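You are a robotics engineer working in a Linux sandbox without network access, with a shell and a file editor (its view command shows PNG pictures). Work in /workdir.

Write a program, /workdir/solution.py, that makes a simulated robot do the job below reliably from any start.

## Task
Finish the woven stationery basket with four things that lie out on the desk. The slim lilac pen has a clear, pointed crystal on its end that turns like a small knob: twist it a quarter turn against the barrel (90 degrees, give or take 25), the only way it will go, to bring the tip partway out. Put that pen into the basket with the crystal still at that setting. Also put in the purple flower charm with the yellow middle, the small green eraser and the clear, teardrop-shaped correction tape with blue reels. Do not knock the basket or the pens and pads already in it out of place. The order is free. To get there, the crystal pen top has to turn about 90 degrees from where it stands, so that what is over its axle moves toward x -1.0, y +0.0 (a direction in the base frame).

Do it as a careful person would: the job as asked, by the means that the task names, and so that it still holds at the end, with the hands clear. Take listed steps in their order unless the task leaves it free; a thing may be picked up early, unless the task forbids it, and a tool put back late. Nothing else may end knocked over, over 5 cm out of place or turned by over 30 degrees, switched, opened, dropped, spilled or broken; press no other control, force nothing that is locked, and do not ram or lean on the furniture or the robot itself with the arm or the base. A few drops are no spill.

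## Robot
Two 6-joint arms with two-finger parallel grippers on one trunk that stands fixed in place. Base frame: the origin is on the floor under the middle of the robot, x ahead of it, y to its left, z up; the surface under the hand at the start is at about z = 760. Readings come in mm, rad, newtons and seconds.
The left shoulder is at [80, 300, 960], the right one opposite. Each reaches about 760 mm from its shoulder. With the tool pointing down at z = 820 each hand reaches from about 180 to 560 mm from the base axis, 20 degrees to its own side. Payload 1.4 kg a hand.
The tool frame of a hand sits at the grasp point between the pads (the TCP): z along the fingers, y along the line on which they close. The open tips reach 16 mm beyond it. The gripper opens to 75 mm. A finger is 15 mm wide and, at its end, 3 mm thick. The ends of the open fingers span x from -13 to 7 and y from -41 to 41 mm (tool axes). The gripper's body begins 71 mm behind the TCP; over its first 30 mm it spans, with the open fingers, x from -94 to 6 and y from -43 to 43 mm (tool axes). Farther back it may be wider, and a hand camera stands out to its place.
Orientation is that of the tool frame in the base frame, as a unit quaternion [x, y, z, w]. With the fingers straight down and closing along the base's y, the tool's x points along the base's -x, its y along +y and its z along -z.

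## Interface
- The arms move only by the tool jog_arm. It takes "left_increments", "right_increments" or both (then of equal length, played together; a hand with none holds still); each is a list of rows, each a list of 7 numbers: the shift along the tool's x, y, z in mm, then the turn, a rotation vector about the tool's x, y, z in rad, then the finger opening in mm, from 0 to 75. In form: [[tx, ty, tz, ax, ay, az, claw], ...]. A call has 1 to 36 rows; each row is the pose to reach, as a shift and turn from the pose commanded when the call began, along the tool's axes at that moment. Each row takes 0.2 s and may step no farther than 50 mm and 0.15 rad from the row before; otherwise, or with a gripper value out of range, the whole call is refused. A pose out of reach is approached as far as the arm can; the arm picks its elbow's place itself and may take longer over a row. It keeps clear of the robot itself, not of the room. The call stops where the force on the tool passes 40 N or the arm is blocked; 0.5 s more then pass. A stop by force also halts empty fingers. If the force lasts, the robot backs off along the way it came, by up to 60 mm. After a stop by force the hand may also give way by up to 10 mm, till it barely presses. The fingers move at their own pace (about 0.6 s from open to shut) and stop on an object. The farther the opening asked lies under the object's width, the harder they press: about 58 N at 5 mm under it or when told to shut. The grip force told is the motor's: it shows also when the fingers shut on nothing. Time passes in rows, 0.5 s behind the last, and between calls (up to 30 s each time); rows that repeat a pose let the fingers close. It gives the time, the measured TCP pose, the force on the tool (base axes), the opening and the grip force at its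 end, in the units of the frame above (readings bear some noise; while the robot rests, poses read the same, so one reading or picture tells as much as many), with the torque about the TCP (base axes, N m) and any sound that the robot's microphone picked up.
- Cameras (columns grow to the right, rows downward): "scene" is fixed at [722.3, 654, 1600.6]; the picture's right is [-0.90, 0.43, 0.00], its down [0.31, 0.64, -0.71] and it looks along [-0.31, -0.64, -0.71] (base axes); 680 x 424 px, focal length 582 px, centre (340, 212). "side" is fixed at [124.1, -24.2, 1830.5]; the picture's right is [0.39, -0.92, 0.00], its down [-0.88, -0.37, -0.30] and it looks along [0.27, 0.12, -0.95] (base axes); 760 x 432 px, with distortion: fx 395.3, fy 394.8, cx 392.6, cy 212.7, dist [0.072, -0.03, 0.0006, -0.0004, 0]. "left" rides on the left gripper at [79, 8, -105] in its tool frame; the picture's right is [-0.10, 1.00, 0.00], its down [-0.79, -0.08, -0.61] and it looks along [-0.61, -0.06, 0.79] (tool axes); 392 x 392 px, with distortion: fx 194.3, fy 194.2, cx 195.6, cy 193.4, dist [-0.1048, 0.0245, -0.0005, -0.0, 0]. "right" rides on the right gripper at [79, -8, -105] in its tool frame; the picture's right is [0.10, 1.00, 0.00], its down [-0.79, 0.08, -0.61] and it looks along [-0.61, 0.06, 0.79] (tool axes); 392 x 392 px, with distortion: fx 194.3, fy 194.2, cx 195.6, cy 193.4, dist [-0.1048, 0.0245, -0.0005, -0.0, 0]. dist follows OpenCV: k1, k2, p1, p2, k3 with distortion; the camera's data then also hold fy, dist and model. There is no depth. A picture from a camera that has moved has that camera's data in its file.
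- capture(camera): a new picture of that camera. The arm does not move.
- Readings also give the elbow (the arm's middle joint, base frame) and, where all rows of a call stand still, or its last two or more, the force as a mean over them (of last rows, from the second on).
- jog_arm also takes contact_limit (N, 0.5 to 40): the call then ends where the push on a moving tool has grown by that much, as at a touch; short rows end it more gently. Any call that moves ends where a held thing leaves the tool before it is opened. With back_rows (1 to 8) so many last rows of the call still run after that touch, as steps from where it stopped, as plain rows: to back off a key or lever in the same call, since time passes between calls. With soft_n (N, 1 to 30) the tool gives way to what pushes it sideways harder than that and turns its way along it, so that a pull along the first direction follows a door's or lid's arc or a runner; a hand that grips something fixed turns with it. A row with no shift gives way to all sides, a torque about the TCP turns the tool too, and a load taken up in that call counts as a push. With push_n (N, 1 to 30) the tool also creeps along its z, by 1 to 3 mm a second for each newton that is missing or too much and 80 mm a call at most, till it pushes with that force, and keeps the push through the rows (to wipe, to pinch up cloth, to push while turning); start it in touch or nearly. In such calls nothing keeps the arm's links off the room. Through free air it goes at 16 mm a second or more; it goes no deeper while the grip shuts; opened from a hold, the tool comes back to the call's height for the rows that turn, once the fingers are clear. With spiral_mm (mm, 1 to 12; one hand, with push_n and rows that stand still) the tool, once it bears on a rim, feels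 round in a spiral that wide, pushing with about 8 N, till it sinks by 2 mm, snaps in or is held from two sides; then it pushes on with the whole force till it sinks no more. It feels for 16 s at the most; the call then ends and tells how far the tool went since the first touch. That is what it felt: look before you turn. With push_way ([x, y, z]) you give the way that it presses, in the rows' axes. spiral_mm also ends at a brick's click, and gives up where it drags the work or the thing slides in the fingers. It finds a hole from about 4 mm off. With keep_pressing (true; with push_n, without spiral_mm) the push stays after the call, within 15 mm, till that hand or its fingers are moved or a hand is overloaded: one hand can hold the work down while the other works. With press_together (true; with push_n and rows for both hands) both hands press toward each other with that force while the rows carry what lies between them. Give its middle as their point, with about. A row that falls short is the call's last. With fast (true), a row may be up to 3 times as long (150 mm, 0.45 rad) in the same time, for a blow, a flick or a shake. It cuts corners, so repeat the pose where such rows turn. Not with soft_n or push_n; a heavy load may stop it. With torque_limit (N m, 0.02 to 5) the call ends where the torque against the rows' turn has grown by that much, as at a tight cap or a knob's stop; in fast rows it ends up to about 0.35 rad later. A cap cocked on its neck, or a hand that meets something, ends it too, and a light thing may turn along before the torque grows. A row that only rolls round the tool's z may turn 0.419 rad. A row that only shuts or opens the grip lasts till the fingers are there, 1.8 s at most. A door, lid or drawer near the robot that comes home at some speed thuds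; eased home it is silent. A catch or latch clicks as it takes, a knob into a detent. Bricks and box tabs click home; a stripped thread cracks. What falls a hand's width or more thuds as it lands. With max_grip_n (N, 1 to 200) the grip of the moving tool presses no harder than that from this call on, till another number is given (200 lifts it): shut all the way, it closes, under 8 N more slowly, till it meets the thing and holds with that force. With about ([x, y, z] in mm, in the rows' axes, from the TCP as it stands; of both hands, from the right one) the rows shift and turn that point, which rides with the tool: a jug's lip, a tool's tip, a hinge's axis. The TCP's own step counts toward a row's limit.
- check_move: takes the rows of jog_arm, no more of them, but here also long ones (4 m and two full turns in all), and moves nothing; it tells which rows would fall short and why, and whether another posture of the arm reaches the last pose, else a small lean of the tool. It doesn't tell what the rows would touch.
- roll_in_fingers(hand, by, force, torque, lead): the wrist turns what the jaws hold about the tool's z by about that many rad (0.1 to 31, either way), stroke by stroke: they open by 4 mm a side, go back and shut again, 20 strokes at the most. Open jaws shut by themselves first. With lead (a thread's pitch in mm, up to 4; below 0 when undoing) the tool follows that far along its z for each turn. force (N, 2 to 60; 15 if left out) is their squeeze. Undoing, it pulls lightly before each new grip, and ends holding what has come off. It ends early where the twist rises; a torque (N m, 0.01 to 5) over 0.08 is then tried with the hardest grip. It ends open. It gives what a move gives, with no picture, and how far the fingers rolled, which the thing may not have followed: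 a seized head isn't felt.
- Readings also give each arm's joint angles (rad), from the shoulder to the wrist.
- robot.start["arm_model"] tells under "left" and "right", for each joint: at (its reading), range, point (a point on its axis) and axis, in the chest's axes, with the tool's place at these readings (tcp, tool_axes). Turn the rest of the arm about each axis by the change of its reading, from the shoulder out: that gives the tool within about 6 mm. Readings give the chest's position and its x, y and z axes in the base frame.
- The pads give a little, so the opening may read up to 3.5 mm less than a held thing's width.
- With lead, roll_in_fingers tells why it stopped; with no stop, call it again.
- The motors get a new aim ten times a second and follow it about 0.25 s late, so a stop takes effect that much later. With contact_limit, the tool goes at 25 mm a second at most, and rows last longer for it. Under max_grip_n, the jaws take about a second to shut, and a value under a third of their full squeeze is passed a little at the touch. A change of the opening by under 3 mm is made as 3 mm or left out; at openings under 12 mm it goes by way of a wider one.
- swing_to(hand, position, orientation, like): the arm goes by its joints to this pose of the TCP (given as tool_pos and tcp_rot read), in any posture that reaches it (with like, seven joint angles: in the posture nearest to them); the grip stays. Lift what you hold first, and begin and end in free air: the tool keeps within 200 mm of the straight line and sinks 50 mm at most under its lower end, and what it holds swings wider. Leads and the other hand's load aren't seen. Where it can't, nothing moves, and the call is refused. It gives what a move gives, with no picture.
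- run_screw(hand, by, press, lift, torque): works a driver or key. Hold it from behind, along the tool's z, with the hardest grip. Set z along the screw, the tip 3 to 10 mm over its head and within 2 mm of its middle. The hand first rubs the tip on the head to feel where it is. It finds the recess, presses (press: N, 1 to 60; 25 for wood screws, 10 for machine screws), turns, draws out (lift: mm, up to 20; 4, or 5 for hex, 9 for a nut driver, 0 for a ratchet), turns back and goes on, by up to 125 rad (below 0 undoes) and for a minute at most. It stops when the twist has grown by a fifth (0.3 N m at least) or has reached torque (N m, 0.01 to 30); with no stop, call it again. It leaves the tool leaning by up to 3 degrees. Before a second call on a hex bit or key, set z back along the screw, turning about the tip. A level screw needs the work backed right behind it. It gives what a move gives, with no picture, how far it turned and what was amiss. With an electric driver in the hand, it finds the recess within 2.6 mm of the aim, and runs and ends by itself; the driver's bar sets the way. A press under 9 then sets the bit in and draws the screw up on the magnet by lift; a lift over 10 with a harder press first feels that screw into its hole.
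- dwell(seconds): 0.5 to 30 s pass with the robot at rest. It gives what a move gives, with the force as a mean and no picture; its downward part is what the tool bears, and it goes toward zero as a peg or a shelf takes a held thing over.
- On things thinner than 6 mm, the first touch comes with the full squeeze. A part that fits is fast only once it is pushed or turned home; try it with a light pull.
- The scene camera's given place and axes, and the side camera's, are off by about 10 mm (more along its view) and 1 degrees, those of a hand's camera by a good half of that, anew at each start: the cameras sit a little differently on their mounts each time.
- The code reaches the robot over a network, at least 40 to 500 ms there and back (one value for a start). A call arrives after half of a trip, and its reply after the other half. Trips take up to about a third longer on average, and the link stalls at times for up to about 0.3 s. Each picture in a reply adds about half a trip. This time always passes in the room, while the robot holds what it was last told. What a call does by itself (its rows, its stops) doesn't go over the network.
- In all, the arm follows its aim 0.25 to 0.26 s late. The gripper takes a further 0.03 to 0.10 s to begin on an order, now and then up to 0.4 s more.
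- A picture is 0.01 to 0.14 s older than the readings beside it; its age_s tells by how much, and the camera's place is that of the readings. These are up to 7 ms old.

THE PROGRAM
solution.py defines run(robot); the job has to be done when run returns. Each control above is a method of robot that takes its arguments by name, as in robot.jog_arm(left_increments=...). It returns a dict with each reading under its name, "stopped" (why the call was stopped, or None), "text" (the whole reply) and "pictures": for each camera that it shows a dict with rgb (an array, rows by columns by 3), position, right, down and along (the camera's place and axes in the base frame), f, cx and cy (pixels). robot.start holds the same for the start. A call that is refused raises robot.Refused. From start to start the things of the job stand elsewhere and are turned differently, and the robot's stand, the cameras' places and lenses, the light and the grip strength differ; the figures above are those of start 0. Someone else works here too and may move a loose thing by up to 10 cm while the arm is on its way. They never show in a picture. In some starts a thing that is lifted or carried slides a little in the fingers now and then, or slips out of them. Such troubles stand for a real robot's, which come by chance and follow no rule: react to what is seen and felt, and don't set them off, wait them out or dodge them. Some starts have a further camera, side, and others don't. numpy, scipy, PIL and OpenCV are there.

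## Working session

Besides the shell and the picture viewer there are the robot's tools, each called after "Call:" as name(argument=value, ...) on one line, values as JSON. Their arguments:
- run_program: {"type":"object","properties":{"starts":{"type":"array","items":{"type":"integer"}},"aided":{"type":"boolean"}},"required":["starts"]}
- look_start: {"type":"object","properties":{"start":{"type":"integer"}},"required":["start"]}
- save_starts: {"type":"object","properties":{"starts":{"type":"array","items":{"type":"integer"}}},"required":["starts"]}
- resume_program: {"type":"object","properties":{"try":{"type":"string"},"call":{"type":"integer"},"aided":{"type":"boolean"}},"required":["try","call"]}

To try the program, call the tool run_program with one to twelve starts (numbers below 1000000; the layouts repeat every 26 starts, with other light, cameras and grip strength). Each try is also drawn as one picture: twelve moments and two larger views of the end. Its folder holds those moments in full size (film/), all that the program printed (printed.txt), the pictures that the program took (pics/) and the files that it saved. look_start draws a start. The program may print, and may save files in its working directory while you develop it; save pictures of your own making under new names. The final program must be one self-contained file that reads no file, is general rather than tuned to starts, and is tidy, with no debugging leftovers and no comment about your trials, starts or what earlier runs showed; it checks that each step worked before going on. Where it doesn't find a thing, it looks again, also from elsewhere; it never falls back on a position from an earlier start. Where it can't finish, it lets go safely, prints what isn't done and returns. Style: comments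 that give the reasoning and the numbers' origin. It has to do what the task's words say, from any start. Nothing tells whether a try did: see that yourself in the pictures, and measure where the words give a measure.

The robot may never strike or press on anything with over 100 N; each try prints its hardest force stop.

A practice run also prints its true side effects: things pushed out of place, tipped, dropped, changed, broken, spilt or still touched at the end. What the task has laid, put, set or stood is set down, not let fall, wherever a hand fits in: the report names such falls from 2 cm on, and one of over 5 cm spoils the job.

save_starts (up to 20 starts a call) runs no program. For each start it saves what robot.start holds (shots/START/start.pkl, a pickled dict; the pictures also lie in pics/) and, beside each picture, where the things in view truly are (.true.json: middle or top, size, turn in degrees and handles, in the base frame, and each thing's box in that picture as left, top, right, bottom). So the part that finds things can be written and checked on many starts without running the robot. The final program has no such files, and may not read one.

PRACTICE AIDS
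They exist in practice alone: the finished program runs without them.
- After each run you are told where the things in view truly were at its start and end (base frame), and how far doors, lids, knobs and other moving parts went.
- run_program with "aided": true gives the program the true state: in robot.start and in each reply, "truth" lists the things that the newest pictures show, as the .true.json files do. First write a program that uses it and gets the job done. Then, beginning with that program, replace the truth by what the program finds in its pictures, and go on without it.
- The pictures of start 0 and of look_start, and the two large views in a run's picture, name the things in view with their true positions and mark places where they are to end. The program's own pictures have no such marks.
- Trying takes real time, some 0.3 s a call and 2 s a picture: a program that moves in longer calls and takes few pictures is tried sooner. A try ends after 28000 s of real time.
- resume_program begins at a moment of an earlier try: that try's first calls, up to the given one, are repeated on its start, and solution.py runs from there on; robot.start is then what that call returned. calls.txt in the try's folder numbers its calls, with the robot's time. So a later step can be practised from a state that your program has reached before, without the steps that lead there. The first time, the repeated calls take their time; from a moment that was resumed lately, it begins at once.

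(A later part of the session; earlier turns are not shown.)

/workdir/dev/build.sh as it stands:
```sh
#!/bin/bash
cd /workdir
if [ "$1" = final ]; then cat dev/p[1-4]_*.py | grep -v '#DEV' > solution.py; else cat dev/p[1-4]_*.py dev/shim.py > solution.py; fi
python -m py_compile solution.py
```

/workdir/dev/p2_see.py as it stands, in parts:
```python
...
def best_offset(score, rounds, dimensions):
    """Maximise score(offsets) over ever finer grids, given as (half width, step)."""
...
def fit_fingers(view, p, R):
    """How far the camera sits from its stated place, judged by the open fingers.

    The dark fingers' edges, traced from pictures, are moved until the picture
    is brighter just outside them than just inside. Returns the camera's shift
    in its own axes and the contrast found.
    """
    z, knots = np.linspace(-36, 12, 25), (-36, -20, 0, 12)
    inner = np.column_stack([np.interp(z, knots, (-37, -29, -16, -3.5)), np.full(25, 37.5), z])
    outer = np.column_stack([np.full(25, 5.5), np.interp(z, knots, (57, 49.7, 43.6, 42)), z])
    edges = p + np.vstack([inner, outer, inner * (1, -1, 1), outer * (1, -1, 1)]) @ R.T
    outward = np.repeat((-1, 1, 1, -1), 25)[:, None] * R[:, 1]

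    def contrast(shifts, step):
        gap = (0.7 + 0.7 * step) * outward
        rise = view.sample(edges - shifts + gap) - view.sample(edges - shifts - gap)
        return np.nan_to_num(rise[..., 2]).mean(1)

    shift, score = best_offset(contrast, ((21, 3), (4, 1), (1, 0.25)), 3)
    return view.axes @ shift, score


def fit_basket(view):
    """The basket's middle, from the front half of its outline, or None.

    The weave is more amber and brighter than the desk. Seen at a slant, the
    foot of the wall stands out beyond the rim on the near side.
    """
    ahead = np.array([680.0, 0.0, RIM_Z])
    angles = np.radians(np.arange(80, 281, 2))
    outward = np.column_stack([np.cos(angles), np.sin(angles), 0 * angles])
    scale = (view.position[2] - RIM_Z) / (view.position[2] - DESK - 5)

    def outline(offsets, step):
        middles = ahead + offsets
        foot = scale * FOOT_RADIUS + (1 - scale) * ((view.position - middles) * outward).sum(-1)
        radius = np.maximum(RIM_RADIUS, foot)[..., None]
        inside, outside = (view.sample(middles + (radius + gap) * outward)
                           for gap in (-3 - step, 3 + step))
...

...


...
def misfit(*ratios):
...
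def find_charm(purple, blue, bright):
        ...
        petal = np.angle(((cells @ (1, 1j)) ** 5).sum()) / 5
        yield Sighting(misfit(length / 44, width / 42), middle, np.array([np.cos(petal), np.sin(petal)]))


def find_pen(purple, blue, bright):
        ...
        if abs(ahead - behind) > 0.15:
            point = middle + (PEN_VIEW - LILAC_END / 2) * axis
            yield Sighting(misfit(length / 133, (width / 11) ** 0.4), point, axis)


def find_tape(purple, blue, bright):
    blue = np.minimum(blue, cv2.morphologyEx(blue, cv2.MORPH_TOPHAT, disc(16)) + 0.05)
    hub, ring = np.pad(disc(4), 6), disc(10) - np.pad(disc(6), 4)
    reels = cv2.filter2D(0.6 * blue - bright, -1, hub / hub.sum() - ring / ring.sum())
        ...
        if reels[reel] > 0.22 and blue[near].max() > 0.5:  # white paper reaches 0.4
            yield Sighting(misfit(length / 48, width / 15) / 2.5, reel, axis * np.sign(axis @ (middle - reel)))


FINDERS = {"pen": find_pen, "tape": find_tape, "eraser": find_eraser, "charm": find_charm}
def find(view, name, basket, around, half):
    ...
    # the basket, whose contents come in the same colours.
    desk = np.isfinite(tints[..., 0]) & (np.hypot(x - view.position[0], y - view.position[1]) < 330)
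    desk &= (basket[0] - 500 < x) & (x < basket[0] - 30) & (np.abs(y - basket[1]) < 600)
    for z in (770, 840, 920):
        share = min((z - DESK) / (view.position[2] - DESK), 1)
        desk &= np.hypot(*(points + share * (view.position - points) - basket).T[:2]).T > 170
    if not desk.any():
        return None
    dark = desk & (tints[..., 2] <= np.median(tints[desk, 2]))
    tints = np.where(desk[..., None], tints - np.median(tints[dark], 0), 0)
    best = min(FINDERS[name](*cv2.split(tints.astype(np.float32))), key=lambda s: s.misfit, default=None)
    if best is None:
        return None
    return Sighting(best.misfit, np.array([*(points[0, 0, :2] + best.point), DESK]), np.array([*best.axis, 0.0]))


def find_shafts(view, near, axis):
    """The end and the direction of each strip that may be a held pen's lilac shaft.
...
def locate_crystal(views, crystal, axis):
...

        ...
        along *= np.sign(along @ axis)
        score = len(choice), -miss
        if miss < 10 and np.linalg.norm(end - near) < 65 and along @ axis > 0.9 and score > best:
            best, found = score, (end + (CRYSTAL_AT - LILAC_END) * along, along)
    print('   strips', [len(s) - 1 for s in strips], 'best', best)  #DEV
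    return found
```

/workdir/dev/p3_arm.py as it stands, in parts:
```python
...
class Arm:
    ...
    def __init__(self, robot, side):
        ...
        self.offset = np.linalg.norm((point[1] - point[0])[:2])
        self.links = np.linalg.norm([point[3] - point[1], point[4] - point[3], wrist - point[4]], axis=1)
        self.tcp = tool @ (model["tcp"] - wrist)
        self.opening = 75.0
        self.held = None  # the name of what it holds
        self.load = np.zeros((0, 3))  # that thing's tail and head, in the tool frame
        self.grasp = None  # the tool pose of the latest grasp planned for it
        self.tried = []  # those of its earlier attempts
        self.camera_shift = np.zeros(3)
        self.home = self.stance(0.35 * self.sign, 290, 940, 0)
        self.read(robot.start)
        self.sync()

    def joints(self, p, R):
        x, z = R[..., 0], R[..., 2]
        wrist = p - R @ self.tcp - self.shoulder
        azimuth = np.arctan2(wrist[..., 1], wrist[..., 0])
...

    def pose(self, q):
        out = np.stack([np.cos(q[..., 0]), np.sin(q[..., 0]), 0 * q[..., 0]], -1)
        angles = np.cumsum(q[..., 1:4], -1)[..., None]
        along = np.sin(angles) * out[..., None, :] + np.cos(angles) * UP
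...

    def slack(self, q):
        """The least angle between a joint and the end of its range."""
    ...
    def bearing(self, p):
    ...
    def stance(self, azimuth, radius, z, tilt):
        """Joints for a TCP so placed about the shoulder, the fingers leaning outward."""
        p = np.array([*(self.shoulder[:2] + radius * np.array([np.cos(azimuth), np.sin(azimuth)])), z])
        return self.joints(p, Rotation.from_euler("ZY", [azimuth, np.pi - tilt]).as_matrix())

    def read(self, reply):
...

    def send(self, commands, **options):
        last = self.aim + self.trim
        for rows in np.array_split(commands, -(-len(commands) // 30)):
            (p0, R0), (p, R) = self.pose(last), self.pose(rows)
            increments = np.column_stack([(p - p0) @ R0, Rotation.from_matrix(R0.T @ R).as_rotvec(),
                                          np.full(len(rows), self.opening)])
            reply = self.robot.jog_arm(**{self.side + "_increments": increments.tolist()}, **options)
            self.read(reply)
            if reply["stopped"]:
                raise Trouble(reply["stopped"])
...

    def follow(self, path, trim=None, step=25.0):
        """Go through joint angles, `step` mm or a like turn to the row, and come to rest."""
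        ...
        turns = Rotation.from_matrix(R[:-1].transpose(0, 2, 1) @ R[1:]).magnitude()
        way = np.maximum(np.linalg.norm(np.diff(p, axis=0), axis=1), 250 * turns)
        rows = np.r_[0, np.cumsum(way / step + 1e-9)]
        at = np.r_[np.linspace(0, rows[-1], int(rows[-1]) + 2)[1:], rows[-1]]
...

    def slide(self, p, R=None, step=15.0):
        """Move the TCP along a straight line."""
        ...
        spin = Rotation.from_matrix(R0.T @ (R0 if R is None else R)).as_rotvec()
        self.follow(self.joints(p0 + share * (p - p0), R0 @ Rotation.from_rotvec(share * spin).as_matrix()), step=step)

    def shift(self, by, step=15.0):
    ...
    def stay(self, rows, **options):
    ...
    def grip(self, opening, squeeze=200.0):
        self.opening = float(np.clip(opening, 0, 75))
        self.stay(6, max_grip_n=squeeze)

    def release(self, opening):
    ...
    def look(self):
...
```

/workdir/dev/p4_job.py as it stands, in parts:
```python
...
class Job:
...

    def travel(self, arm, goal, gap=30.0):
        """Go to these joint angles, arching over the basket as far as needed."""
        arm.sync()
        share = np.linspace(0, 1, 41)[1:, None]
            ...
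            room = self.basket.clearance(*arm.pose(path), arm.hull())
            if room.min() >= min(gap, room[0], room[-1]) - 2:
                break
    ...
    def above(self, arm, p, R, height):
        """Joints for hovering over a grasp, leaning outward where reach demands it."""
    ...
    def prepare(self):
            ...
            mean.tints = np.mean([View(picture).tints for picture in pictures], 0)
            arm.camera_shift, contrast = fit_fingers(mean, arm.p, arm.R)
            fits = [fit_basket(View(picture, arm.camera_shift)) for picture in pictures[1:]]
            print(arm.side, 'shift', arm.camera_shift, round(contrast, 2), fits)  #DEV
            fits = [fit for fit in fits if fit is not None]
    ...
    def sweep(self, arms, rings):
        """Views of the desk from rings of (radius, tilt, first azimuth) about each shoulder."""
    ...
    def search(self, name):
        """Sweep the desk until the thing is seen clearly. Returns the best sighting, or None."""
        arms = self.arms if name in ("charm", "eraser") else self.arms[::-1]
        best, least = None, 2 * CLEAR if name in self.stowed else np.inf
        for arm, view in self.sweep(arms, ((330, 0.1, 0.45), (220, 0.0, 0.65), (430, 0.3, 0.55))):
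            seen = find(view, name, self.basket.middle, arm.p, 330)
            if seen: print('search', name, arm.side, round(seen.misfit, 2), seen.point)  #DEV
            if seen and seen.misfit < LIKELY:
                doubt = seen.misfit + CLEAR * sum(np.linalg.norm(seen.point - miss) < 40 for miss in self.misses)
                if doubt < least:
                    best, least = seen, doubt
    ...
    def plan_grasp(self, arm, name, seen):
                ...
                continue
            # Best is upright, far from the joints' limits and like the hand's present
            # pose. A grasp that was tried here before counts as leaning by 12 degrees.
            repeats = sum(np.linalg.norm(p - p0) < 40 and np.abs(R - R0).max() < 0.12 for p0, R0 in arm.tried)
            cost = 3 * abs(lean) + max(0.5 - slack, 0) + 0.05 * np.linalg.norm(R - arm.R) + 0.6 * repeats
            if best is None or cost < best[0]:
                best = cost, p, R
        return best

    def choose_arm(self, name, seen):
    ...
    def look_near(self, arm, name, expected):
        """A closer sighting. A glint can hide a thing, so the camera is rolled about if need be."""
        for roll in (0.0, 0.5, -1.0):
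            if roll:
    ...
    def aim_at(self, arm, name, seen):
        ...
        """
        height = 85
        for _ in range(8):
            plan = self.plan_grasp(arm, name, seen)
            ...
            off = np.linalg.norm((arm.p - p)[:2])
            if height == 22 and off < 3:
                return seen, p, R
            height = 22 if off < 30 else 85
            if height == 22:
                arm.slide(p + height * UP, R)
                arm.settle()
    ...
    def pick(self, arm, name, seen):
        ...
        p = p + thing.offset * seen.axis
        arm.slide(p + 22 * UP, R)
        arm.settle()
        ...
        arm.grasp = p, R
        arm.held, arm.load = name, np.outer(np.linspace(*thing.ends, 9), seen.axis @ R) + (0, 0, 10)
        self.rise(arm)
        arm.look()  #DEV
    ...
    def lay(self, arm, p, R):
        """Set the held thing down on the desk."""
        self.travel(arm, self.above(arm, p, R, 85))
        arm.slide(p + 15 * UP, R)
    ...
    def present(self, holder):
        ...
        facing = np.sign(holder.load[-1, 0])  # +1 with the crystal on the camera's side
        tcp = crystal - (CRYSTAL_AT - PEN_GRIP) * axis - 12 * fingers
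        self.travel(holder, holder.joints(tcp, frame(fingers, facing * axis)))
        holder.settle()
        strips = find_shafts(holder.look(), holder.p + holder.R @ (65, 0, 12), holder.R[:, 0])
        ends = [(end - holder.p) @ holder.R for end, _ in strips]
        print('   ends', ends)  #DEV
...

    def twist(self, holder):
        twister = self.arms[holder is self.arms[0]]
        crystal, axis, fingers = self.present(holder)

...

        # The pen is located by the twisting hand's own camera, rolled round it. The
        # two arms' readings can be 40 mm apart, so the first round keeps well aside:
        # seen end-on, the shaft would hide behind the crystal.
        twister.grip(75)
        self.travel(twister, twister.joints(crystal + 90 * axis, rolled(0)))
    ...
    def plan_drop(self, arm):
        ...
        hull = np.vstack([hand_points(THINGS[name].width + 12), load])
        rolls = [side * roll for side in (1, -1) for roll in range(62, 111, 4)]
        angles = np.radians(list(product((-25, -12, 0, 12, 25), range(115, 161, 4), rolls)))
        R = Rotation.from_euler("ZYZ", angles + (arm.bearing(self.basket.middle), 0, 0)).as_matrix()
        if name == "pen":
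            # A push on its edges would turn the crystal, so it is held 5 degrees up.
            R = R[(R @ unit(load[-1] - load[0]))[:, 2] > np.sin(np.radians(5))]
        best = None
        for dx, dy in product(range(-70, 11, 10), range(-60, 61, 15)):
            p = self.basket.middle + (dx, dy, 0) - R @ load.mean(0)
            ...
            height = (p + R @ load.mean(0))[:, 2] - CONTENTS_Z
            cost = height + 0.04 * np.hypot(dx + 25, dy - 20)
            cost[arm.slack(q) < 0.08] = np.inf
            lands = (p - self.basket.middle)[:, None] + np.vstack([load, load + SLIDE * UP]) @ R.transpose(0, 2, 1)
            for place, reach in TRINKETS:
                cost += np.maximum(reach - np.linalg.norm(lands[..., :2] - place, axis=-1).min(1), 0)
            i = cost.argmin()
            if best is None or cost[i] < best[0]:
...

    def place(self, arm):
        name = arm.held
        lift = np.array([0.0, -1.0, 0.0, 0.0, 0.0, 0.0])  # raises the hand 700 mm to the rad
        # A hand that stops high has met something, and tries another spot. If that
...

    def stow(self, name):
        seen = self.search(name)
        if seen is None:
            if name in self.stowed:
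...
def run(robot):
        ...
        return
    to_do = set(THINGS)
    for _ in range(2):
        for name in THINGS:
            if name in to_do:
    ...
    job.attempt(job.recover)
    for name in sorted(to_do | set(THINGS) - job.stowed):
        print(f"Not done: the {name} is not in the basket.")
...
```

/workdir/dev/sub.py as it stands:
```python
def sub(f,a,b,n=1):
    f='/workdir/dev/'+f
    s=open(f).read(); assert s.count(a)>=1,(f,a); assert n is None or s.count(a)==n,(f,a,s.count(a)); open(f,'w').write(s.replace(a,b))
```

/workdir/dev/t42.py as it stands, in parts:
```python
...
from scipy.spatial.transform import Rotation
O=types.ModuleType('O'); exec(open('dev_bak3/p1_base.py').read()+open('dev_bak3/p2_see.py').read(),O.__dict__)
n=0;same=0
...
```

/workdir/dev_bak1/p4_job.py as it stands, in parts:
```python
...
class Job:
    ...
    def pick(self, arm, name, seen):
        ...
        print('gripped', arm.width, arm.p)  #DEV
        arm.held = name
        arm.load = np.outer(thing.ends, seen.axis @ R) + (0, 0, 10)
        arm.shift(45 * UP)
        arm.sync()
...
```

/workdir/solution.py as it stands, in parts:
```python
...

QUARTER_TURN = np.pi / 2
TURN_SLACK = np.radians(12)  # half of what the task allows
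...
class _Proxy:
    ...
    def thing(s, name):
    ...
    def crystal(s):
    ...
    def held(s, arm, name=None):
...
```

```bash
cd /workdir; cat > dev/p1_base.py <<'E'
"""Put the pen, the charm, the eraser and the correction tape into the basket.

Each thing is found with a hand camera, picked from the desk and set down on
the basket's contents. On the way one hand holds the pen by its barrel while
the other turns the crystal. Units are mm, rad and N, in the base frame.
"""
from collections import namedtuple
from contextlib import suppress
from itertools import product

import cv2
import numpy as np
from scipy import ndimage
from scipy.spatial.transform import Rotation

UP = np.array([0.0, 0.0, 1.0])
DESK = 760.0
TIPS = 16.0  # the fingertips reach this far beyond the TCP

# The basket as measured in pictures: a round wall, pens and pads lying in its
# front half, and tall pads standing at its back.
RIM_RADIUS, RIM_Z = 193.0, 828.0  # where the wall is widest
FOOT_RADIUS = 165.0
CONTENTS_Z = 778.0
# The bag clips, the magnets and the biscuit clip in it are light and easily
# turned: their places from the basket's middle, and how far to keep from them.
TRINKETS = (((-100, 50), 48), ((-47, 95), 55), ((22, -135), 30))

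# The pen, in mm from its tip. Only the barrel stays still when the crystal turns.
PEN_GRIP, BARREL_END, LILAC_END, CRYSTAL_AT, PEN_LENGTH = 42.0, 81.0, 128.0, 150.0, 162.0
PEN_VIEW = 58.0  # with the fingers over this point, the whole pen is in the picture

# width: across the grip. opening: of the fingers around it. squeeze: N.
# ends: how far it reaches along its axis from the grip. ways: how many grips,
# evenly spaced round the vertical, are alike. offset: of the grip along the
# axis, from the point that the hand aims at. lean: the fingers' greatest, in degrees.
Thing = namedtuple("Thing", "width opening squeeze ends ways offset lean")
THINGS = {
    "charm": Thing(45.0, 69.0, 25.0, (-24.0, 24.0), 10, 0.0, 40),
    "tape": Thing(30.0, 56.0, 25.0, (-16.0, 52.0), 2, 0.0, 40),
    "eraser": Thing(25.0, 50.0, 20.0, (-20.0, 20.0), 2, 0.0, 40),
    # The pen goes last, so that nothing set down after it pushes at the crystal.
    # Its thin barrel needs a hard grip to bear the twist.
    "pen": Thing(6.5, 34.0, 60.0, (-PEN_GRIP, PEN_LENGTH - PEN_GRIP), 2, PEN_GRIP - PEN_VIEW, 0),
}

# misfit: the relative error of the patch's size against the thing's.
Sighting = namedtuple("Sighting", "misfit point axis")
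CLEAR, LIKELY = 0.2, 0.3  # misfits that end a search, and that are worth a closer look

QUARTER_TURN = np.pi / 2
TURN_SLACK = np.radians(12)  # half of what the task allows
SLIDE = 25.0  # how far a thing may slide along the leaning fingers when they open
SHUT = 2.0  # a smaller opening means that the fingers are empty
ATTEMPTS = 6


class Trouble(Exception):
    """A step did not work; the hands have to be freed and the step redone."""


# ---------------------------------------------------------------- geometry

def unit(v):
    return v / np.linalg.norm(v, axis=-1, keepdims=True)


def turn(axis, angle):
    return Rotation.from_rotvec(np.multiply.outer(angle, unit(axis))).as_matrix()


def frame(z, x):
    """The tool orientation with its fingers along z and its x nearest to x."""
    x = unit(x - z * np.dot(x, z))
    return np.column_stack([x, np.cross(z, x), z])


def steps(half, step):
    return np.arange(-half, half + step / 2, step)


def hand_points(opening):
    """Points on the outside of a gripper, in its tool frame, from its data and pictures."""
    finger = [(2, 3, 16), (6, 7, -10), (-20, 7, -10), (6, 16, -31), (-35, 16, -31),
              *((x, 26, -55) for x in (4, -30, -65)), (-94, 24, -65)]
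    fingers = [(x, side * (opening / 2 + y), z) for x, y, z in finger for side in (1, -1)]
    body = product((6, -27, -60, -94), (-43, 0, 43), (-71, -86, -101))
    motor = [(-44 + 31 * np.cos(a), 31 * np.sin(a), z)
             for a in np.radians(range(0, 360, 45)) for z in range(-115, -210, -18)]
    camera = product((30, 63, 95), (-24, 24), (-92, -121))
    return np.array([*fingers, *body, *motor, *camera], float)


class Basket:
    """The basket's place, and with it all that the hands have to keep clear of."""

    def __init__(self, middle):
        self.middle = middle
        # Place, radius and height of what stands out over the flat contents.
        self.heaps = [(place, reach, 20) for place, reach in TRINKETS]

    def ground(self, points):
        """The height of what lies under each point."""
        x, y = points[..., 0], points[..., 1]
        dx, dy = x - self.middle[0], y - self.middle[1]
        radius = np.hypot(dx, dy)
        # The rim, 840 high at radius 175, is 10 mm thicker here for the arms' errors.
        height = np.interp(radius, [125, 138, 146, 158, 192, 204, 212, 225],
                           [CONTENTS_Z, 826, 842, 851, 851, 842, 826, DESK])
        # The standing pads: a steep slope behind the middle, earlier on the left.
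        pads = 3 * np.maximum(dx - 25, np.minimum(dx + 15, dy - 65))
        height = np.maximum(height, np.where((radius < 240) & (pads > 0), CONTENTS_Z + pads, DESK))
        for place, reach, rise in self.heaps:
            near = np.hypot(dx - place[0], dy - place[1]) < reach
            height = np.maximum(height, np.where(near, CONTENTS_Z + rise, DESK))
        # The robot: the beam, with its front at x = 165, and the shoulders on it.
        height = np.maximum(height, np.interp(x, [175, 198], [865, DESK]))
        return np.where(np.hypot(x - 80, np.abs(y) - 300) < 70, 1000, height)

    def clearance(self, p, R, hull):
        """How far the hull could sink from each pose before it meets something."""
        points = p[..., None, :] + hull @ np.swapaxes(R, -1, -2)
        return (points[..., 2] - self.ground(points)).min(-1)


E
python - <<'E'
import sys; sys.path.insert(0,'dev')
from sub import sub
f='p2_see.py'
sub(f,'''    is brighter just outside them than just inside. Returns the camera's shift
    in its own axes and the contrast found.
''','''    is brighter just outside them than just inside. The shift is in the
    camera's own axes.
''')
sub(f,'''    shift, score = best_offset(contrast, ((21, 3), (4, 1), (1, 0.25)), 3)
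    return view.axes @ shift, score
''','''    shift, _ = best_offset(contrast, ((21, 3), (4, 1), (1, 0.25)), 3)
    return view.axes @ shift
''')
sub(f,'''    ahead = np.array([680.0, 0.0, RIM_Z])
''','''    ahead = np.array([680.0, 0.0, RIM_Z])  # the search covers 270 mm to all sides of this
''')
sub(f,'''        yield Sighting(misfit(length / 44, width / 42), middle, np.array([np.cos(petal), np.sin(petal)]))
''','''        axis = np.array([np.cos(petal), np.sin(petal)])
        yield Sighting(misfit(length / 44, width / 42), middle, axis)
''')
sub(f,'''            point = middle + (PEN_VIEW - LILAC_END / 2) * axis
            yield''','''            # Blur widens so thin a patch, so its width counts for less.
            point = middle + (PEN_VIEW - LILAC_END / 2) * axis
            yield''')
sub(f,'''def find_tape(purple, blue, bright):
''','''def find_tape(purple, blue, bright):
    # Only narrow patches of blue count; a wide one is a sheen on the desk.
''')
sub(f,'''            yield Sighting(misfit(length / 48, width / 15) / 2.5, reel, axis * np.sign(axis @ (middle - reel)))
''','''            # Through the clear case the patch's size varies more than the others'.
            axis = axis * np.sign(axis @ (middle - reel))
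            yield Sighting(misfit(length / 48, width / 15) / 2.5, reel, axis)
''')
sub(f,'''    desk = np.isfinite(tints[..., 0]) & (np.hypot(x - view.position[0], y - view.position[1]) < 330)
''','''    desk = np.isfinite(tints[..., 0])
    desk &= np.hypot(x - view.position[0], y - view.position[1]) < 330
''')
sub(f,'''        desk &= np.hypot(*(points + share * (view.position - points) - basket).T[:2]).T > 170
''','''        crossing = points + share * (view.position - points)
        desk &= np.linalg.norm((crossing - basket)[..., :2], axis=-1) > 170
''')
sub(f,'''    dark = desk & (tints[..., 2] <= np.median(tints[desk, 2]))
''','''    dark = desk & (tints[..., 2] <= np.median(tints[desk, 2]))  # the bare wood
''')
sub(f,'''    best = min(FINDERS[name](*cv2.split(tints.astype(np.float32))), key=lambda s: s.misfit, default=None)
    if best is None:
        return None
    return Sighting(best.misfit, np.array([*(points[0, 0, :2] + best.point), DESK]), np.array([*best.axis, 0.0]))
''','''    sightings = FINDERS[name](*cv2.split(tints.astype(np.float32)))
    best = min(sightings, key=lambda sighting: sighting.misfit, default=None)
    if best is None:
        return None
    return Sighting(best.misfit, np.r_[points[0, 0, :2] + best.point, DESK], np.r_[best.axis, 0])
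''')
sub(f,'''        score = len(choice), -miss
        if miss < 10 and np.linalg.norm(end - near) < 65 and along @ axis > 0.9 and score > best:
            best, found = score, (end + (CRYSTAL_AT - LILAC_END) * along, along)
''','''        # The limits are what the errors of the readings can account for.
        plausible = miss < 10 and np.linalg.norm(end - near) < 65 and along @ axis > 0.9
        if plausible and (len(choice), -miss) > best:
            best = len(choice), -miss
            found = end + (CRYSTAL_AT - LILAC_END) * along, along
''')
s=open('dev/p2_see.py').read().rstrip('\n')+'\n\n\n'
open('dev/p2_see.py','w').write(s)

f='p3_arm.py'
sub(f,'''        self.links = np.linalg.norm([point[3] - point[1], point[4] - point[3], wrist - point[4]], axis=1)
''','''        self.links = np.linalg.norm(np.diff([*point[[1, 3, 4]], wrist], axis=0), axis=1)
''')
sub(f,'''        self.load = np.zeros((0, 3))  # that thing's tail and head, in the tool frame
''','''        self.load = np.zeros((0, 3))  # points from that thing's tail to its head, in the tool frame
''')
sub(f,'''        self.home = self.stance(0.35 * self.sign, 290, 940, 0)
''','''        self.home = self.stance(0.35 * self.sign, 290, 940, 0)  # out of the other arm's way
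''')
sub(f,'''    def joints(self, p, R):
''','''    def joints(self, p, R):
        """The joint angles for tool poses."""
''')
sub(f,'''    def pose(self, q):
''','''    def pose(self, q):
        """The tool poses for joint angles."""
''')
sub(f,'''        p = np.array([*(self.shoulder[:2] + radius * np.array([np.cos(azimuth), np.sin(azimuth)])), z])
''','''        p = np.r_[self.shoulder[:2] + radius * np.array([np.cos(azimuth), np.sin(azimuth)]), z]
''')
sub(f,'''    def send(self, commands, **options):
        last = self.aim + self.trim
        for rows in np.array_split(commands, -(-len(commands) // 30)):
            (p0, R0), (p, R) = self.pose(last), self.pose(rows)
            increments = np.column_stack([(p - p0) @ R0, Rotation.from_matrix(R0.T @ R).as_rotvec(),
                                          np.full(len(rows), self.opening)])
            reply = self.robot.jog_arm(**{self.side + "_increments": increments.tolist()}, **options)
''','''    def send(self, commands, **options):
        """Play joint angles as rows of jog_arm, and check after each call that all is well."""
        last = self.aim + self.trim
        for rows in np.array_split(commands, int(np.ceil(len(commands) / 30))):
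            (p0, R0), (p, R) = self.pose(last), self.pose(rows)
            increments = np.column_stack([(p - p0) @ R0, Rotation.from_matrix(R0.T @ R).as_rotvec(),
                                          np.full(len(rows), self.opening)]).tolist()
            reply = self.robot.jog_arm(**{self.side + "_increments": increments}, **options)
''')
sub(f,'''        way = np.maximum(np.linalg.norm(np.diff(p, axis=0), axis=1), 250 * turns)
''','''        # At 250 mm to the rad, a row turns by 0.1 rad at most of the 0.15 allowed.
        way = np.maximum(np.linalg.norm(np.diff(p, axis=0), axis=1), 250 * turns)
''')
sub(f,'''        self.follow(self.joints(p0 + share * (p - p0), R0 @ Rotation.from_rotvec(share * spin).as_matrix()), step=step)
''','''        orientations = R0 @ Rotation.from_rotvec(share * spin).as_matrix()
        self.follow(self.joints(p0 + share * (p - p0), orientations), step=step)
''')
sub(f,'''        self.stay(6, max_grip_n=squeeze)
''','''        self.stay(6, max_grip_n=squeeze)  # the jaws take about a second
''')
s=open('dev/p3_arm.py').read().rstrip('\n')+'\n\n\n'
open('dev/p3_arm.py','w').write(s)

f='p4_job.py'
sub(f,'''    def travel(self, arm, goal, gap=30.0):
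        """Go to these joint angles, arching over the basket as far as needed."""
''','''    def travel(self, arm, goal):
        """Go to these joint angles, arching so as to pass 30 mm over the basket."""
''')
sub(f,'min(gap, room[0]','min(30, room[0]')
sub(f,'''            arm.camera_shift, contrast = fit_fingers(mean, arm.p, arm.R)
''','''            arm.camera_shift = fit_fingers(mean, arm.p, arm.R)
''')
sub(f,"arm.camera_shift, round(contrast, 2), fits)","arm.camera_shift, fits)")
sub(f,'''        arms = self.arms if name in ("charm", "eraser") else self.arms[::-1]
        best, least = None, 2 * CLEAR if name in self.stowed else np.inf
        for arm, view in self.sweep(arms, ((330, 0.1, 0.45), (220, 0.0, 0.65), (430, 0.3, 0.55))):
''','''        arms = self.arms if name in ("charm", "eraser") else self.arms[::-1]  # likelier side first
        # A place where the thing could not be taken is in doubt, and for a thing
        # that was let go over the basket a doubtful sighting is not enough.
        best, least = None, 2 * CLEAR if name in self.stowed else np.inf
        for arm, view in self.sweep(arms, ((330, 0.1, 0.45), (220, 0.0, 0.65), (430, 0.3, 0.55))):
''')
sub(f,'''                doubt = seen.misfit + CLEAR * sum(np.linalg.norm(seen.point - miss) < 40 for miss in self.misses)
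''','''                misses = sum(np.linalg.norm(seen.point - miss) < 40 for miss in self.misses)
                doubt = seen.misfit + CLEAR * misses
''')
sub(f,'''            # Best is upright, far from the joints' limits and like the hand's present
            # pose. A grasp that was tried here before counts as leaning by 12 degrees.
            repeats = sum(np.linalg.norm(p - p0) < 40 and np.abs(R - R0).max() < 0.12 for p0, R0 in arm.tried)
            cost = 3 * abs(lean) + max(0.5 - slack, 0) + 0.05 * np.linalg.norm(R - arm.R) + 0.6 * repeats
''','''            # Best is upright, far from the joints' limits and like the hand's present
            # pose, so that it does not swap between two grasps from look to look. A
            # grasp that has failed here before counts as leaning by 12 degrees.
            repeats = sum(np.linalg.norm(p - p0) < 40 and np.abs(R - R0).max() < 0.12
                          for p0, R0 in arm.tried)
            change = np.linalg.norm(R - arm.R)
            cost = 3 * abs(lean) + max(0.5 - slack, 0) + 0.15 * change + 0.6 * repeats
''')
sub(f,'''        """A closer sighting. A glint can hide a thing, so the camera is rolled about if need be."""
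''','''        """A closer sighting, within twice the 10 cm that someone may have moved the thing.

        A glint can hide a thing, so the camera is rolled about if need be.
        """
''')
sub(f,'''        height = 85
        for _ in range(8):''','''        height = HIGH_HOVER
        for _ in range(8):''')
sub(f,'''            if height == 22 and off < 3:
                return seen, p, R
            height = 22 if off < 30 else 85
            if height == 22:
''','''            if height == LOW_HOVER and off < 3:
                return seen, p, R
            height = LOW_HOVER if off < 30 else HIGH_HOVER
            if height == LOW_HOVER:
''')
sub(f,'arm.slide(p + 22 * UP, R)','arm.slide(p + LOW_HOVER * UP, R)')
sub(f,'self.above(arm, p, R, 85))','self.above(arm, p, R, HIGH_HOVER))')
sub('p1_base.py','''QUARTER_TURN = np''','''# Heights of the fingertips over the desk, for a first look and for aiming. The
# things are 12 mm high at most.
HIGH_HOVER, LOW_HOVER = 85.0, 22.0

QUARTER_TURN = np''')
sub(f,'''        arm.held, arm.load = name, np.outer(np.linspace(*thing.ends, 9), seen.axis @ R) + (0, 0, 10)
''','''        arm.held = name
        arm.load = np.outer(np.linspace(*thing.ends, 9), seen.axis @ R) + (0, 0, TIPS - 6)
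''')
sub(f,'''        tcp = crystal - (CRYSTAL_AT - PEN_GRIP) * axis - 12 * fingers
''','''        depth = TIPS - 4  # the pen's axis was 4 mm over the desk when the tips touched it
        tcp = crystal - (CRYSTAL_AT - PEN_GRIP) * axis - depth * fingers
''')
sub(f,'''        strips = find_shafts(holder.look(), holder.p + holder.R @ (65, 0, 12), holder.R[:, 0])
''','''        # The pen may have slid. The end on the camera's side tells where it is held.
        strips = find_shafts(holder.look(), holder.p + holder.R @ (65, 0, depth), holder.R[:, 0])
''')
sub(f,'''        # The pen is located by the twisting hand's own camera, rolled round it. The
        # two arms' readings can be 40 mm apart, so the first round keeps well aside:
        # seen end-on, the shaft would hide behind the crystal.
''','''        # The pen is located by the twisting hand's own camera, rolled round it. The
        # two arms' errors can add up to 40 mm, so the first round keeps well aside:
        # seen end-on, the shaft would hide behind the crystal.
''')
sub(f,'''    def twist(self, holder):
''','''    def twist(self, holder):
        """Turn the crystal with the other hand by what is missing of the quarter turn."""
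''')
sub(f,'''        rolls = [side * roll for side in (1, -1) for roll in range(62, 111, 4)]
        angles = np.radians(list(product((-25, -12, 0, 12, 25), range(115, 161, 4), rolls)))
        R = Rotation.from_euler("ZYZ", angles + (arm.bearing(self.basket.middle), 0, 0)).as_matrix()
''','''        # The basket is near the end of the reach, so the fingers lean outward. Rolled
        # by about a quarter turn, the hand has its narrow side toward the rim.
        rolls = [side * roll for side in (1, -1) for roll in range(62, 111, 4)]
        angles = np.radians(list(product((-25, -12, 0, 12, 25), range(115, 161, 4), rolls)))
        angles[:, 0] += arm.bearing(self.basket.middle)
        R = Rotation.from_euler("ZYZ", angles).as_matrix()
''')
sub(f,'''            cost = height + 0.04 * np.hypot(dx + 25, dy - 20)
            cost[arm.slack(q) < 0.08] = np.inf
            lands = (p - self.basket.middle)[:, None] + np.vstack([load, load + SLIDE * UP]) @ R.transpose(0, 2, 1)
            for place, reach in TRINKETS:
                cost += np.maximum(reach - np.linalg.norm(lands[..., :2] - place, axis=-1).min(1), 0)
''','''            cost = height + 0.04 * np.hypot(dx + 25, dy - 20)  # the middle of the free space
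            cost[arm.slack(q) < 0.08] = np.inf
            # Neither as it is held nor when it has slid off is it to reach the trinkets.
            lands = (p - self.basket.middle)[:, None] + swept @ R.transpose(0, 2, 1)
            for place, reach in TRINKETS:
                distance = np.linalg.norm(lands[..., :2] - place, axis=-1).min(1)
                cost += np.maximum(reach - distance, 0)
''')
sub(f,'''        best = None
        for dx, dy in''','''        swept = np.vstack([load, load + (0, 0, SLIDE)])
        best = None
        for dx, dy in''')
sub(f,'''    def place(self, arm):
''','''    def place(self, arm):
        """Lower the held thing until it or the hand touches, and let go."""
''')
sub(f,'''    def stow(self, name):
''','''    def stow(self, name):
        """Bring one thing from the desk into the basket."""
''')
sub(f,'''    to_do = set(THINGS)
    for _ in range(2):
''','''    # A last sweep of the desk checks the whole; what still lies there gets a second round.
    to_do = set(THINGS)
    for _ in range(2):
''')
sub(f,'sorted(to_do | set(THINGS) - job.stowed)','sorted(to_do | (set(THINGS) - job.stowed))')
E
dev/build.sh final; awk 'length>100{print FILENAME": "FNR": "length}' solution.py; python -m pyflakes solution.py 2>&1 | head; wc -l solution.py; sed -n '/the job$/,$p' solution.py
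```

```text
python3.13: No module named pyflakes
945 solution.py
# ----------------------------------------------------------------- the job

class Job:
    def __init__(self, robot):
        self.robot = robot
        self.arms = [Arm(robot, "left"), Arm(robot, "right")]
        self.basket = None
        self.misses = []  # where a thing seemed to be, but could not be taken
        self.stowed = set()  # what has last left a hand over the basket
        self.turned = 0.0  # how far the crystal has been turned
        self.troubled = False  # whether the hands have to be freed before the next step

    # -- getting about

    def travel(self, arm, goal):
        """Go to these joint angles, arching so as to pass 30 mm over the basket."""
        arm.sync()
        share = np.linspace(0, 1, 41)[1:, None]
        for arch in np.arange(0, 0.8, 0.05):
            path = arm.aim + share * (goal - arm.aim)
            path[:-1, 1] -= arch * np.sin(np.pi * share[:-1, 0]) ** 0.7
            if self.basket is None:
                break
            room = self.basket.clearance(*arm.pose(path), arm.hull())
            if room.min() >= min(30, room[0], room[-1]) - 2:
                break
        else:
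            raise Trouble("there is no clear way past the basket")
        arm.follow(path)

    def park(self, arm):
        self.travel(arm, arm.home)

    def above(self, arm, p, R, height):
        """Joints for hovering over a grasp, leaning outward where reach demands it."""
        across = turn(UP, arm.bearing(p)) @ (0, -1, 0)
        q = arm.joints(p + height * UP, turn(across, np.radians(range(0, 50, 3))) @ R)
        fits = np.flatnonzero(arm.slack(q) > 0.03)
        if not len(fits):
            raise Trouble("there is no room above the grasp")
        return q[fits[0]]

    def rise(self, arm):
        arm.follow(np.linspace(arm.aim, self.above(arm, arm.p, arm.R, 70), 10), step=15)

    # -- looking

    def prepare(self):
        """Find the basket, and each hand camera's true place on its gripper."""
        for arm in self.arms:
            self.park(arm)
        places = [fit_basket(View(self.robot.capture(camera="scene")["pictures"]["scene"]))]
        for arm in self.arms:
            pictures = [self.robot.start["pictures"][arm.side]]
            for azimuth in (-0.1, -0.45, -0.7):
                self.travel(arm, arm.stance(azimuth * arm.sign, 430, 1000, 0.45))
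                pictures.append(arm.picture())
            # In the mean of several pictures the background blurs and the fingers stay sharp.
            mean = View(pictures[-1])
            mean.tints = np.mean([View(picture).tints for picture in pictures], 0)
            arm.camera_shift = fit_fingers(mean, arm.p, arm.R)
            fits = [fit_basket(View(picture, arm.camera_shift)) for picture in pictures[1:]]
            fits = [fit for fit in fits if fit is not None]
            places.append(np.median(fits, 0) if fits else None)
            self.park(arm)
        places = [place for place in places if place is not None]
        if not places:
            raise Trouble("the basket is not to be seen")
        self.basket = Basket(np.mean(places, 0))

    def sweep(self, arms, rings):
        """Views of the desk from rings of (radius, tilt, first azimuth) about each shoulder."""
        for (radius, tilt, first), arm in product(rings, arms):
            for azimuth in first - 0.43 * np.arange(4):
                self.travel(arm, arm.stance(azimuth * arm.sign, radius, 940, tilt))
                yield arm, arm.look()
            self.park(arm)

    def search(self, name):
        """Sweep the desk until the thing is seen clearly. Returns the best sighting, or None."""
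        arms = self.arms if name in ("charm", "eraser") else self.arms[::-1]  # likelier side first
        # A place where the thing could not be taken is in doubt, and for a thing
        # that was let go over the basket a doubtful sighting is not enough.
        best, least = None, 2 * CLEAR if name in self.stowed else np.inf
        for arm, view in self.sweep(arms, ((330, 0.1, 0.45), (220, 0.0, 0.65), (430, 0.3, 0.55))):
            seen = find(view, name, self.basket.middle, arm.p, 330)
            if seen and seen.misfit < LIKELY:
                misses = sum(np.linalg.norm(seen.point - miss) < 40 for miss in self.misses)
                doubt = seen.misfit + CLEAR * misses
                if doubt < least:
                    best, least = seen, doubt
            if least < CLEAR:
                self.park(arm)
                break
        return best

    def left_out(self):
        """The things that are still to be seen on the desk."""
        names = set()
        for arm, view in self.sweep(self.arms, ((350, 0.15, 0.45),)):
            for name in THINGS:
                seen = find(view, name, self.basket.middle, arm.p, 330)
                if seen and seen.misfit < CLEAR:
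                    names.add(name)
        return names

    # -- taking from the desk

    def plan_grasp(self, arm, name, seen):
        """The cost and the tool pose of the best grasp with this arm, or None."""
        thing, best = THINGS[name], None
        hull = hand_points(thing.opening)
        for way, lean in product(range(thing.ways), np.radians(steps(thing.lean, 10))):
            x = turn(UP, 2 * np.pi * way / thing.ways) @ seen.axis
            # Leaning about the closing line keeps both tips on the desk.
            R = frame(-UP, x) @ turn(np.array([0.0, 1.0, 0.0]), lean)
            p = seen.point + 2 * UP - R @ (0, 0, TIPS - 2)
            around = np.array([-10 * UP, 25 * UP, 25 * UP + thing.offset * seen.axis])
            slack = arm.slack(arm.joints(p + around, R)).min()
            if slack < 0.04 or self.basket.clearance(p, R, hull) < -3:
                continue
            # Best is upright, far from the joints' limits and like the hand's present
            # pose, so that it does not swap between two grasps from look to look. A
            # grasp that has failed here before counts as leaning by 12 degrees.
            repeats = sum(np.linalg.norm(p - p0) < 40 and np.abs(R - R0).max() < 0.12
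                          for p0, R0 in arm.tried)
            change = np.linalg.norm(R - arm.R)
            cost = 3 * abs(lean) + max(0.5 - slack, 0) + 0.15 * change + 0.6 * repeats
            if best is None or cost < best[0]:
                best = cost, p, R
        return best

    def choose_arm(self, name, seen):
        """The arm with the easiest grasp and the shortest reach to the basket."""
        costs = {arm: plan[0] + np.linalg.norm(arm.shoulder - self.basket.middle) / 100
                 for arm in self.arms if (plan := self.plan_grasp(arm, name, seen))}
        if not costs:
            self.misses.append(seen.point)
            raise Trouble(f"the {name} lies where neither hand can take it")
        return min(costs, key=costs.get)

    def look_near(self, arm, name, expected):
        """A closer sighting, within twice the 10 cm that someone may have moved the thing.

        A glint can hide a thing, so the camera is rolled about if need be.
        """
        for roll in (0.0, 0.5, -1.0):
            if roll:
                arm.follow(np.clip(arm.aim + (0, 0, 0, 0, 0, roll), arm.LOW, arm.HIGH)[None])
            seen = find(arm.look(), name, self.basket.middle, expected, 200)
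            if seen and seen.misfit < LIKELY:
                return seen
        self.misses.append(expected)
        raise Trouble(f"the {name} is not where it was seen")

    def aim_at(self, arm, name, seen):
        """Bring the open fingers just over the thing, looking after every move.

        The arm's readings are off by a centimetre, but camera and fingers are
        off together, so the error shrinks as the fingers close in.
        """
        height = HIGH_HOVER
        for _ in range(8):
            plan = self.plan_grasp(arm, name, seen)
            if plan is None:
                raise Trouble(f"the {name} is out of the {arm.side} arm's reach")
            p, R = arm.grasp = plan[1:]
            off = np.linalg.norm((arm.p - p)[:2])
            if height == LOW_HOVER and off < 3:
                return seen, p, R
            height = LOW_HOVER if off < 30 else HIGH_HOVER
            if height == LOW_HOVER:
                arm.slide(p + height * UP, R)
                arm.settle()
            else:
                self.travel(arm, self.above(arm, p, R, height))
            seen = self.look_near(arm, name, seen.point)
        raise Trouble(f"the hand does not come to rest over the {name}")

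    def pick(self, arm, name, seen):
        thing = THINGS[name]
        arm.grip(75)
        seen, p, R = self.aim_at(arm, name, seen)
        p = p + thing.offset * seen.axis
        arm.slide(p + LOW_HOVER * UP, R)
        arm.settle()
        arm.grip(thing.opening)
        arm.touch_down()
        arm.grip(0, thing.squeeze)
        if abs(arm.width - thing.width) > 0.2 * thing.width + 1:
            raise Trouble(f"the fingers did not close properly on the {name}")
        self.stowed.discard(name)
        arm.grasp = p, R
        arm.held = name
        arm.load = np.outer(np.linspace(*thing.ends, 9), seen.axis @ R) + (0, 0, TIPS - 6)
        self.rise(arm)

    def lay(self, arm, p, R):
        """Set the held thing down on the desk."""
        self.travel(arm, self.above(arm, p, R, HIGH_HOVER))
        arm.slide(p + 15 * UP, R)
        arm.touch_down()
        arm.release(THINGS[arm.held].opening)
        self.rise(arm)

    # -- turning the crystal

    def present(self, holder):
        """Hold the pen up, crystal toward the other hand. Returns crystal, axis, holder's z."""
        # Steep and leaning to the other side, it leaves both wrists far from
        # their limits, and the open desk lies under it and behind it in the views.
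        axis = Rotation.from_euler("ZY", [-105 * holder.sign, 27], degrees=True).apply(UP)
        crystal = np.array([self.basket.middle[0] - 360, 30.0 * holder.sign, 940.0])
        fingers = unit(axis * axis[2] - UP)
        facing = np.sign(holder.load[-1, 0])  # +1 with the crystal on the camera's side
        depth = TIPS - 4  # the pen's axis was 4 mm over the desk when the tips touched it
        tcp = crystal - (CRYSTAL_AT - PEN_GRIP) * axis - depth * fingers
        self.travel(holder, holder.joints(tcp, frame(fingers, facing * axis)))
        holder.settle()
        # The pen may have slid. The end on the camera's side tells where it is held.
        strips = find_shafts(holder.look(), holder.p + holder.R @ (65, 0, depth), holder.R[:, 0])
        ends = [(end - holder.p) @ holder.R for end, _ in strips]
        reach = max((x for x, y, _ in ends if abs(y) < 20), default=None)
        if reach is None:
            raise Trouble("the pen does not show in the hand")
        grip = LILAC_END - reach if facing > 0 else reach
        if not 20 < grip < BARREL_END - 15:  # a pad is 15 mm wide
            raise Trouble("the pen is not held by its barrel")
        return crystal + (PEN_GRIP - grip) * axis, axis, fingers

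    def twist(self, holder):
        """Turn the crystal with the other hand by what is missing of the quarter turn."""
        twister = self.arms[holder is self.arms[0]]
        crystal, axis, fingers = self.present(holder)

        def rolled(roll):
            return frame(-axis, turn(-axis, roll) @ fingers)

        # The pen is located by the twisting hand's own camera, rolled round it. The
        # two arms' errors can add up to 40 mm, so the first round keeps well aside:
        # seen end-on, the shaft would hide behind the crystal.
        twister.grip(75)
        self.travel(twister, twister.joints(crystal + 90 * axis, rolled(0)))
        for aside, standoff, rolls in ((50, 55, (-66, -22, 22, 66)), (0, 12, (70, 0, -70))):
            views = []
            for roll in np.radians(rolls):
                twister.slide(crystal + rolled(roll) @ (aside, 0, -standoff), rolled(roll))
                twister.settle()
                views.append(twister.look())
            found = locate_crystal(views, crystal, axis)
            if found is None:
                raise Trouble("the crystal cannot be made out")
            crystal, axis = found

        def clasp(roll):
            """The tool pose with the middle of the pads on the crystal."""
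            return crystal + rolled(roll) @ (3, 0, 0), rolled(roll)

        # The six-sided crystal lay on a flat, so there are flats 30 degrees round.
        first = np.radians(30)
        twister.slide(*clasp(first))
        twister.settle()
        twister.grip(25)
        twister.grip(0, 20)
        # The crystal turns anticlockwise seen from its point; 4 degrees go into play.
        angle = QUARTER_TURN - self.turned + np.radians(4)
        for roll in np.linspace(first, first - angle, 5)[1:]:
            if not 8.5 < twister.width < 17:  # the crystal is 13 to 16 across, the shaft 8
                raise Trouble("the fingers do not have the crystal")
            before = twister.R
            try:
                twister.slide(*clasp(roll), step=10)
            finally:
                self.turned += Rotation.from_matrix(twister.R @ before.T).as_rotvec() @ axis
        twister.grip(50)
        twister.shift(70 * axis)
        self.park(twister)

    # -- setting down in the basket

    def plan_drop(self, arm):
        """The joints for the lowest release over the contents, and its spot in the basket."""
        name, load = arm.held, arm.load
        hull = np.vstack([hand_points(THINGS[name].width + 12), load])
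        # The basket is near the end of the reach, so the fingers lean outward. Rolled
        # by about a quarter turn, the hand has its narrow side toward the rim.
        rolls = [side * roll for side in (1, -1) for roll in range(62, 111, 4)]
        angles = np.radians(list(product((-25, -12, 0, 12, 25), range(115, 161, 4), rolls)))
        angles[:, 0] += arm.bearing(self.basket.middle)
        R = Rotation.from_euler("ZYZ", angles).as_matrix()
        if name == "pen":
            # A push on its edges would turn the crystal, so it is held 5 degrees up.
            R = R[(R @ unit(load[-1] - load[0]))[:, 2] > np.sin(np.radians(5))]
        swept = np.vstack([load, load + (0, 0, SLIDE)])
        best = None
        for dx, dy in product(range(-70, 11, 10), range(-60, 61, 15)):
            p = self.basket.middle + (dx, dy, 0) - R @ load.mean(0)
            p[:, 2] -= self.basket.clearance(p, R, hull)
            q = arm.joints(p, R)
            height = (p + R @ load.mean(0))[:, 2] - CONTENTS_Z
            cost = height + 0.04 * np.hypot(dx + 25, dy - 20)  # the middle of the free space
            cost[arm.slack(q) < 0.08] = np.inf
            # Neither as it is held nor when it has slid off is it to reach the trinkets.
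            lands = (p - self.basket.middle)[:, None] + swept @ R.transpose(0, 2, 1)
            for place, reach in TRINKETS:
                distance = np.linalg.norm(lands[..., :2] - place, axis=-1).min(1)
                cost += np.maximum(reach - distance, 0)
            i = cost.argmin()
            if best is None or cost[i] < best[0]:
                best = cost[i], q[i], (dx, dy)
        return best[1:]

    def place(self, arm):
        """Lower the held thing until it or the hand touches, and let go."""
        name = arm.held
        lift = np.array([0.0, -1.0, 0.0, 0.0, 0.0, 0.0])  # raises the hand 700 mm to the rad
        # A hand that stops high has met something, and tries another spot. If that
        # happens again, it is more likely the stretched arm that reads too high.
        for leeway in (18, 28, 38):
            q, spot = self.plan_drop(arm)
            self.travel(arm, q + 0.15 * lift)
            arm.settle()
            arm.follow(np.linspace(arm.aim, q + 0.02 * lift, 10), step=12)
            arm.touch_down()
            if arm.p[2] < max(arm.pose(q)[0][2], CONTENTS_Z + 27) + leeway:
                break
            arm.follow(np.linspace(arm.aim, q + 0.15 * lift, 10))
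            self.basket.heaps.append((spot, 25, 12))
        else:
            raise Trouble(f"the {name} does not get down into the basket")
        arm.sync()
        arm.release(arm.width + 12)
        self.stowed.add(name)
        self.basket.heaps.append(((arm.p + SLIDE * arm.R[:, 2] - self.basket.middle)[:2], 40, 12))
        arm.shift(-35 * arm.R[:, 2] + 25 * UP, step=8)
        arm.follow(np.linspace(arm.aim, arm.aim + 0.13 * lift, 10))
        self.park(arm)

    # -- the whole

    def recover(self):
        """Free both hands and park them; the empty one first, as it may be at the crystal."""
        for arm in sorted(self.arms, key=lambda arm: arm.held is not None):
            arm.sync()
            if arm.held and arm.width > SHUT:
                self.lay(arm, *arm.grasp)
            elif np.abs(arm.q - arm.home).max() > 0.1:
                if arm.held and np.linalg.norm((arm.p - self.basket.middle)[:2]) < FOOT_RADIUS:
                    self.stowed.add(arm.held)
                arm.release(arm.width + 20)
                arm.back_off()
            self.park(arm)
        self.troubled = False

    def attempt(self, step, *arguments):
        """Do a step, and again after each trouble. Returns its result, or None."""
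        for _ in range(ATTEMPTS):
            try:
                if self.troubled:
                    self.recover()
                return step(*arguments)
            except (Trouble, self.robot.Refused) as trouble:
                print(f"Trouble: {trouble}.")
                self.troubled = True

    def stow(self, name):
        """Bring one thing from the desk into the basket."""
        seen = self.search(name)
        if seen is None:
            if name in self.stowed:
                return
            raise Trouble(f"the {name} is not to be seen on the desk")
        arm = self.choose_arm(name, seen)
        try:
            self.pick(arm, name, seen)
            if name == "pen" and self.turned < QUARTER_TURN - TURN_SLACK:
                self.twist(arm)
            self.place(arm)
        finally:
            if arm.grasp:
                arm.tried.append(arm.grasp)


def run(robot):
    job = Job(robot)
    job.attempt(job.prepare)
    if job.basket is None:
        print("Nothing is done: the basket was not found.")
        return
    # A last sweep of the desk checks the whole; what still lies there gets a second round.
    to_do = set(THINGS)
    for _ in range(2):
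        for name in THINGS:
            if name in to_do:
                job.attempt(job.stow, name)
        to_do = job.attempt(job.left_out) or set()
        if not to_do:
            break
    job.attempt(job.recover)
    for name in sorted(to_do | (set(THINGS) - job.stowed)):
        print(f"Not done: the {name} is not in the basket.")
    if abs(job.turned - QUARTER_TURN) > TURN_SLACK:
        print("Not done: the crystal is not at a quarter turn.")
```

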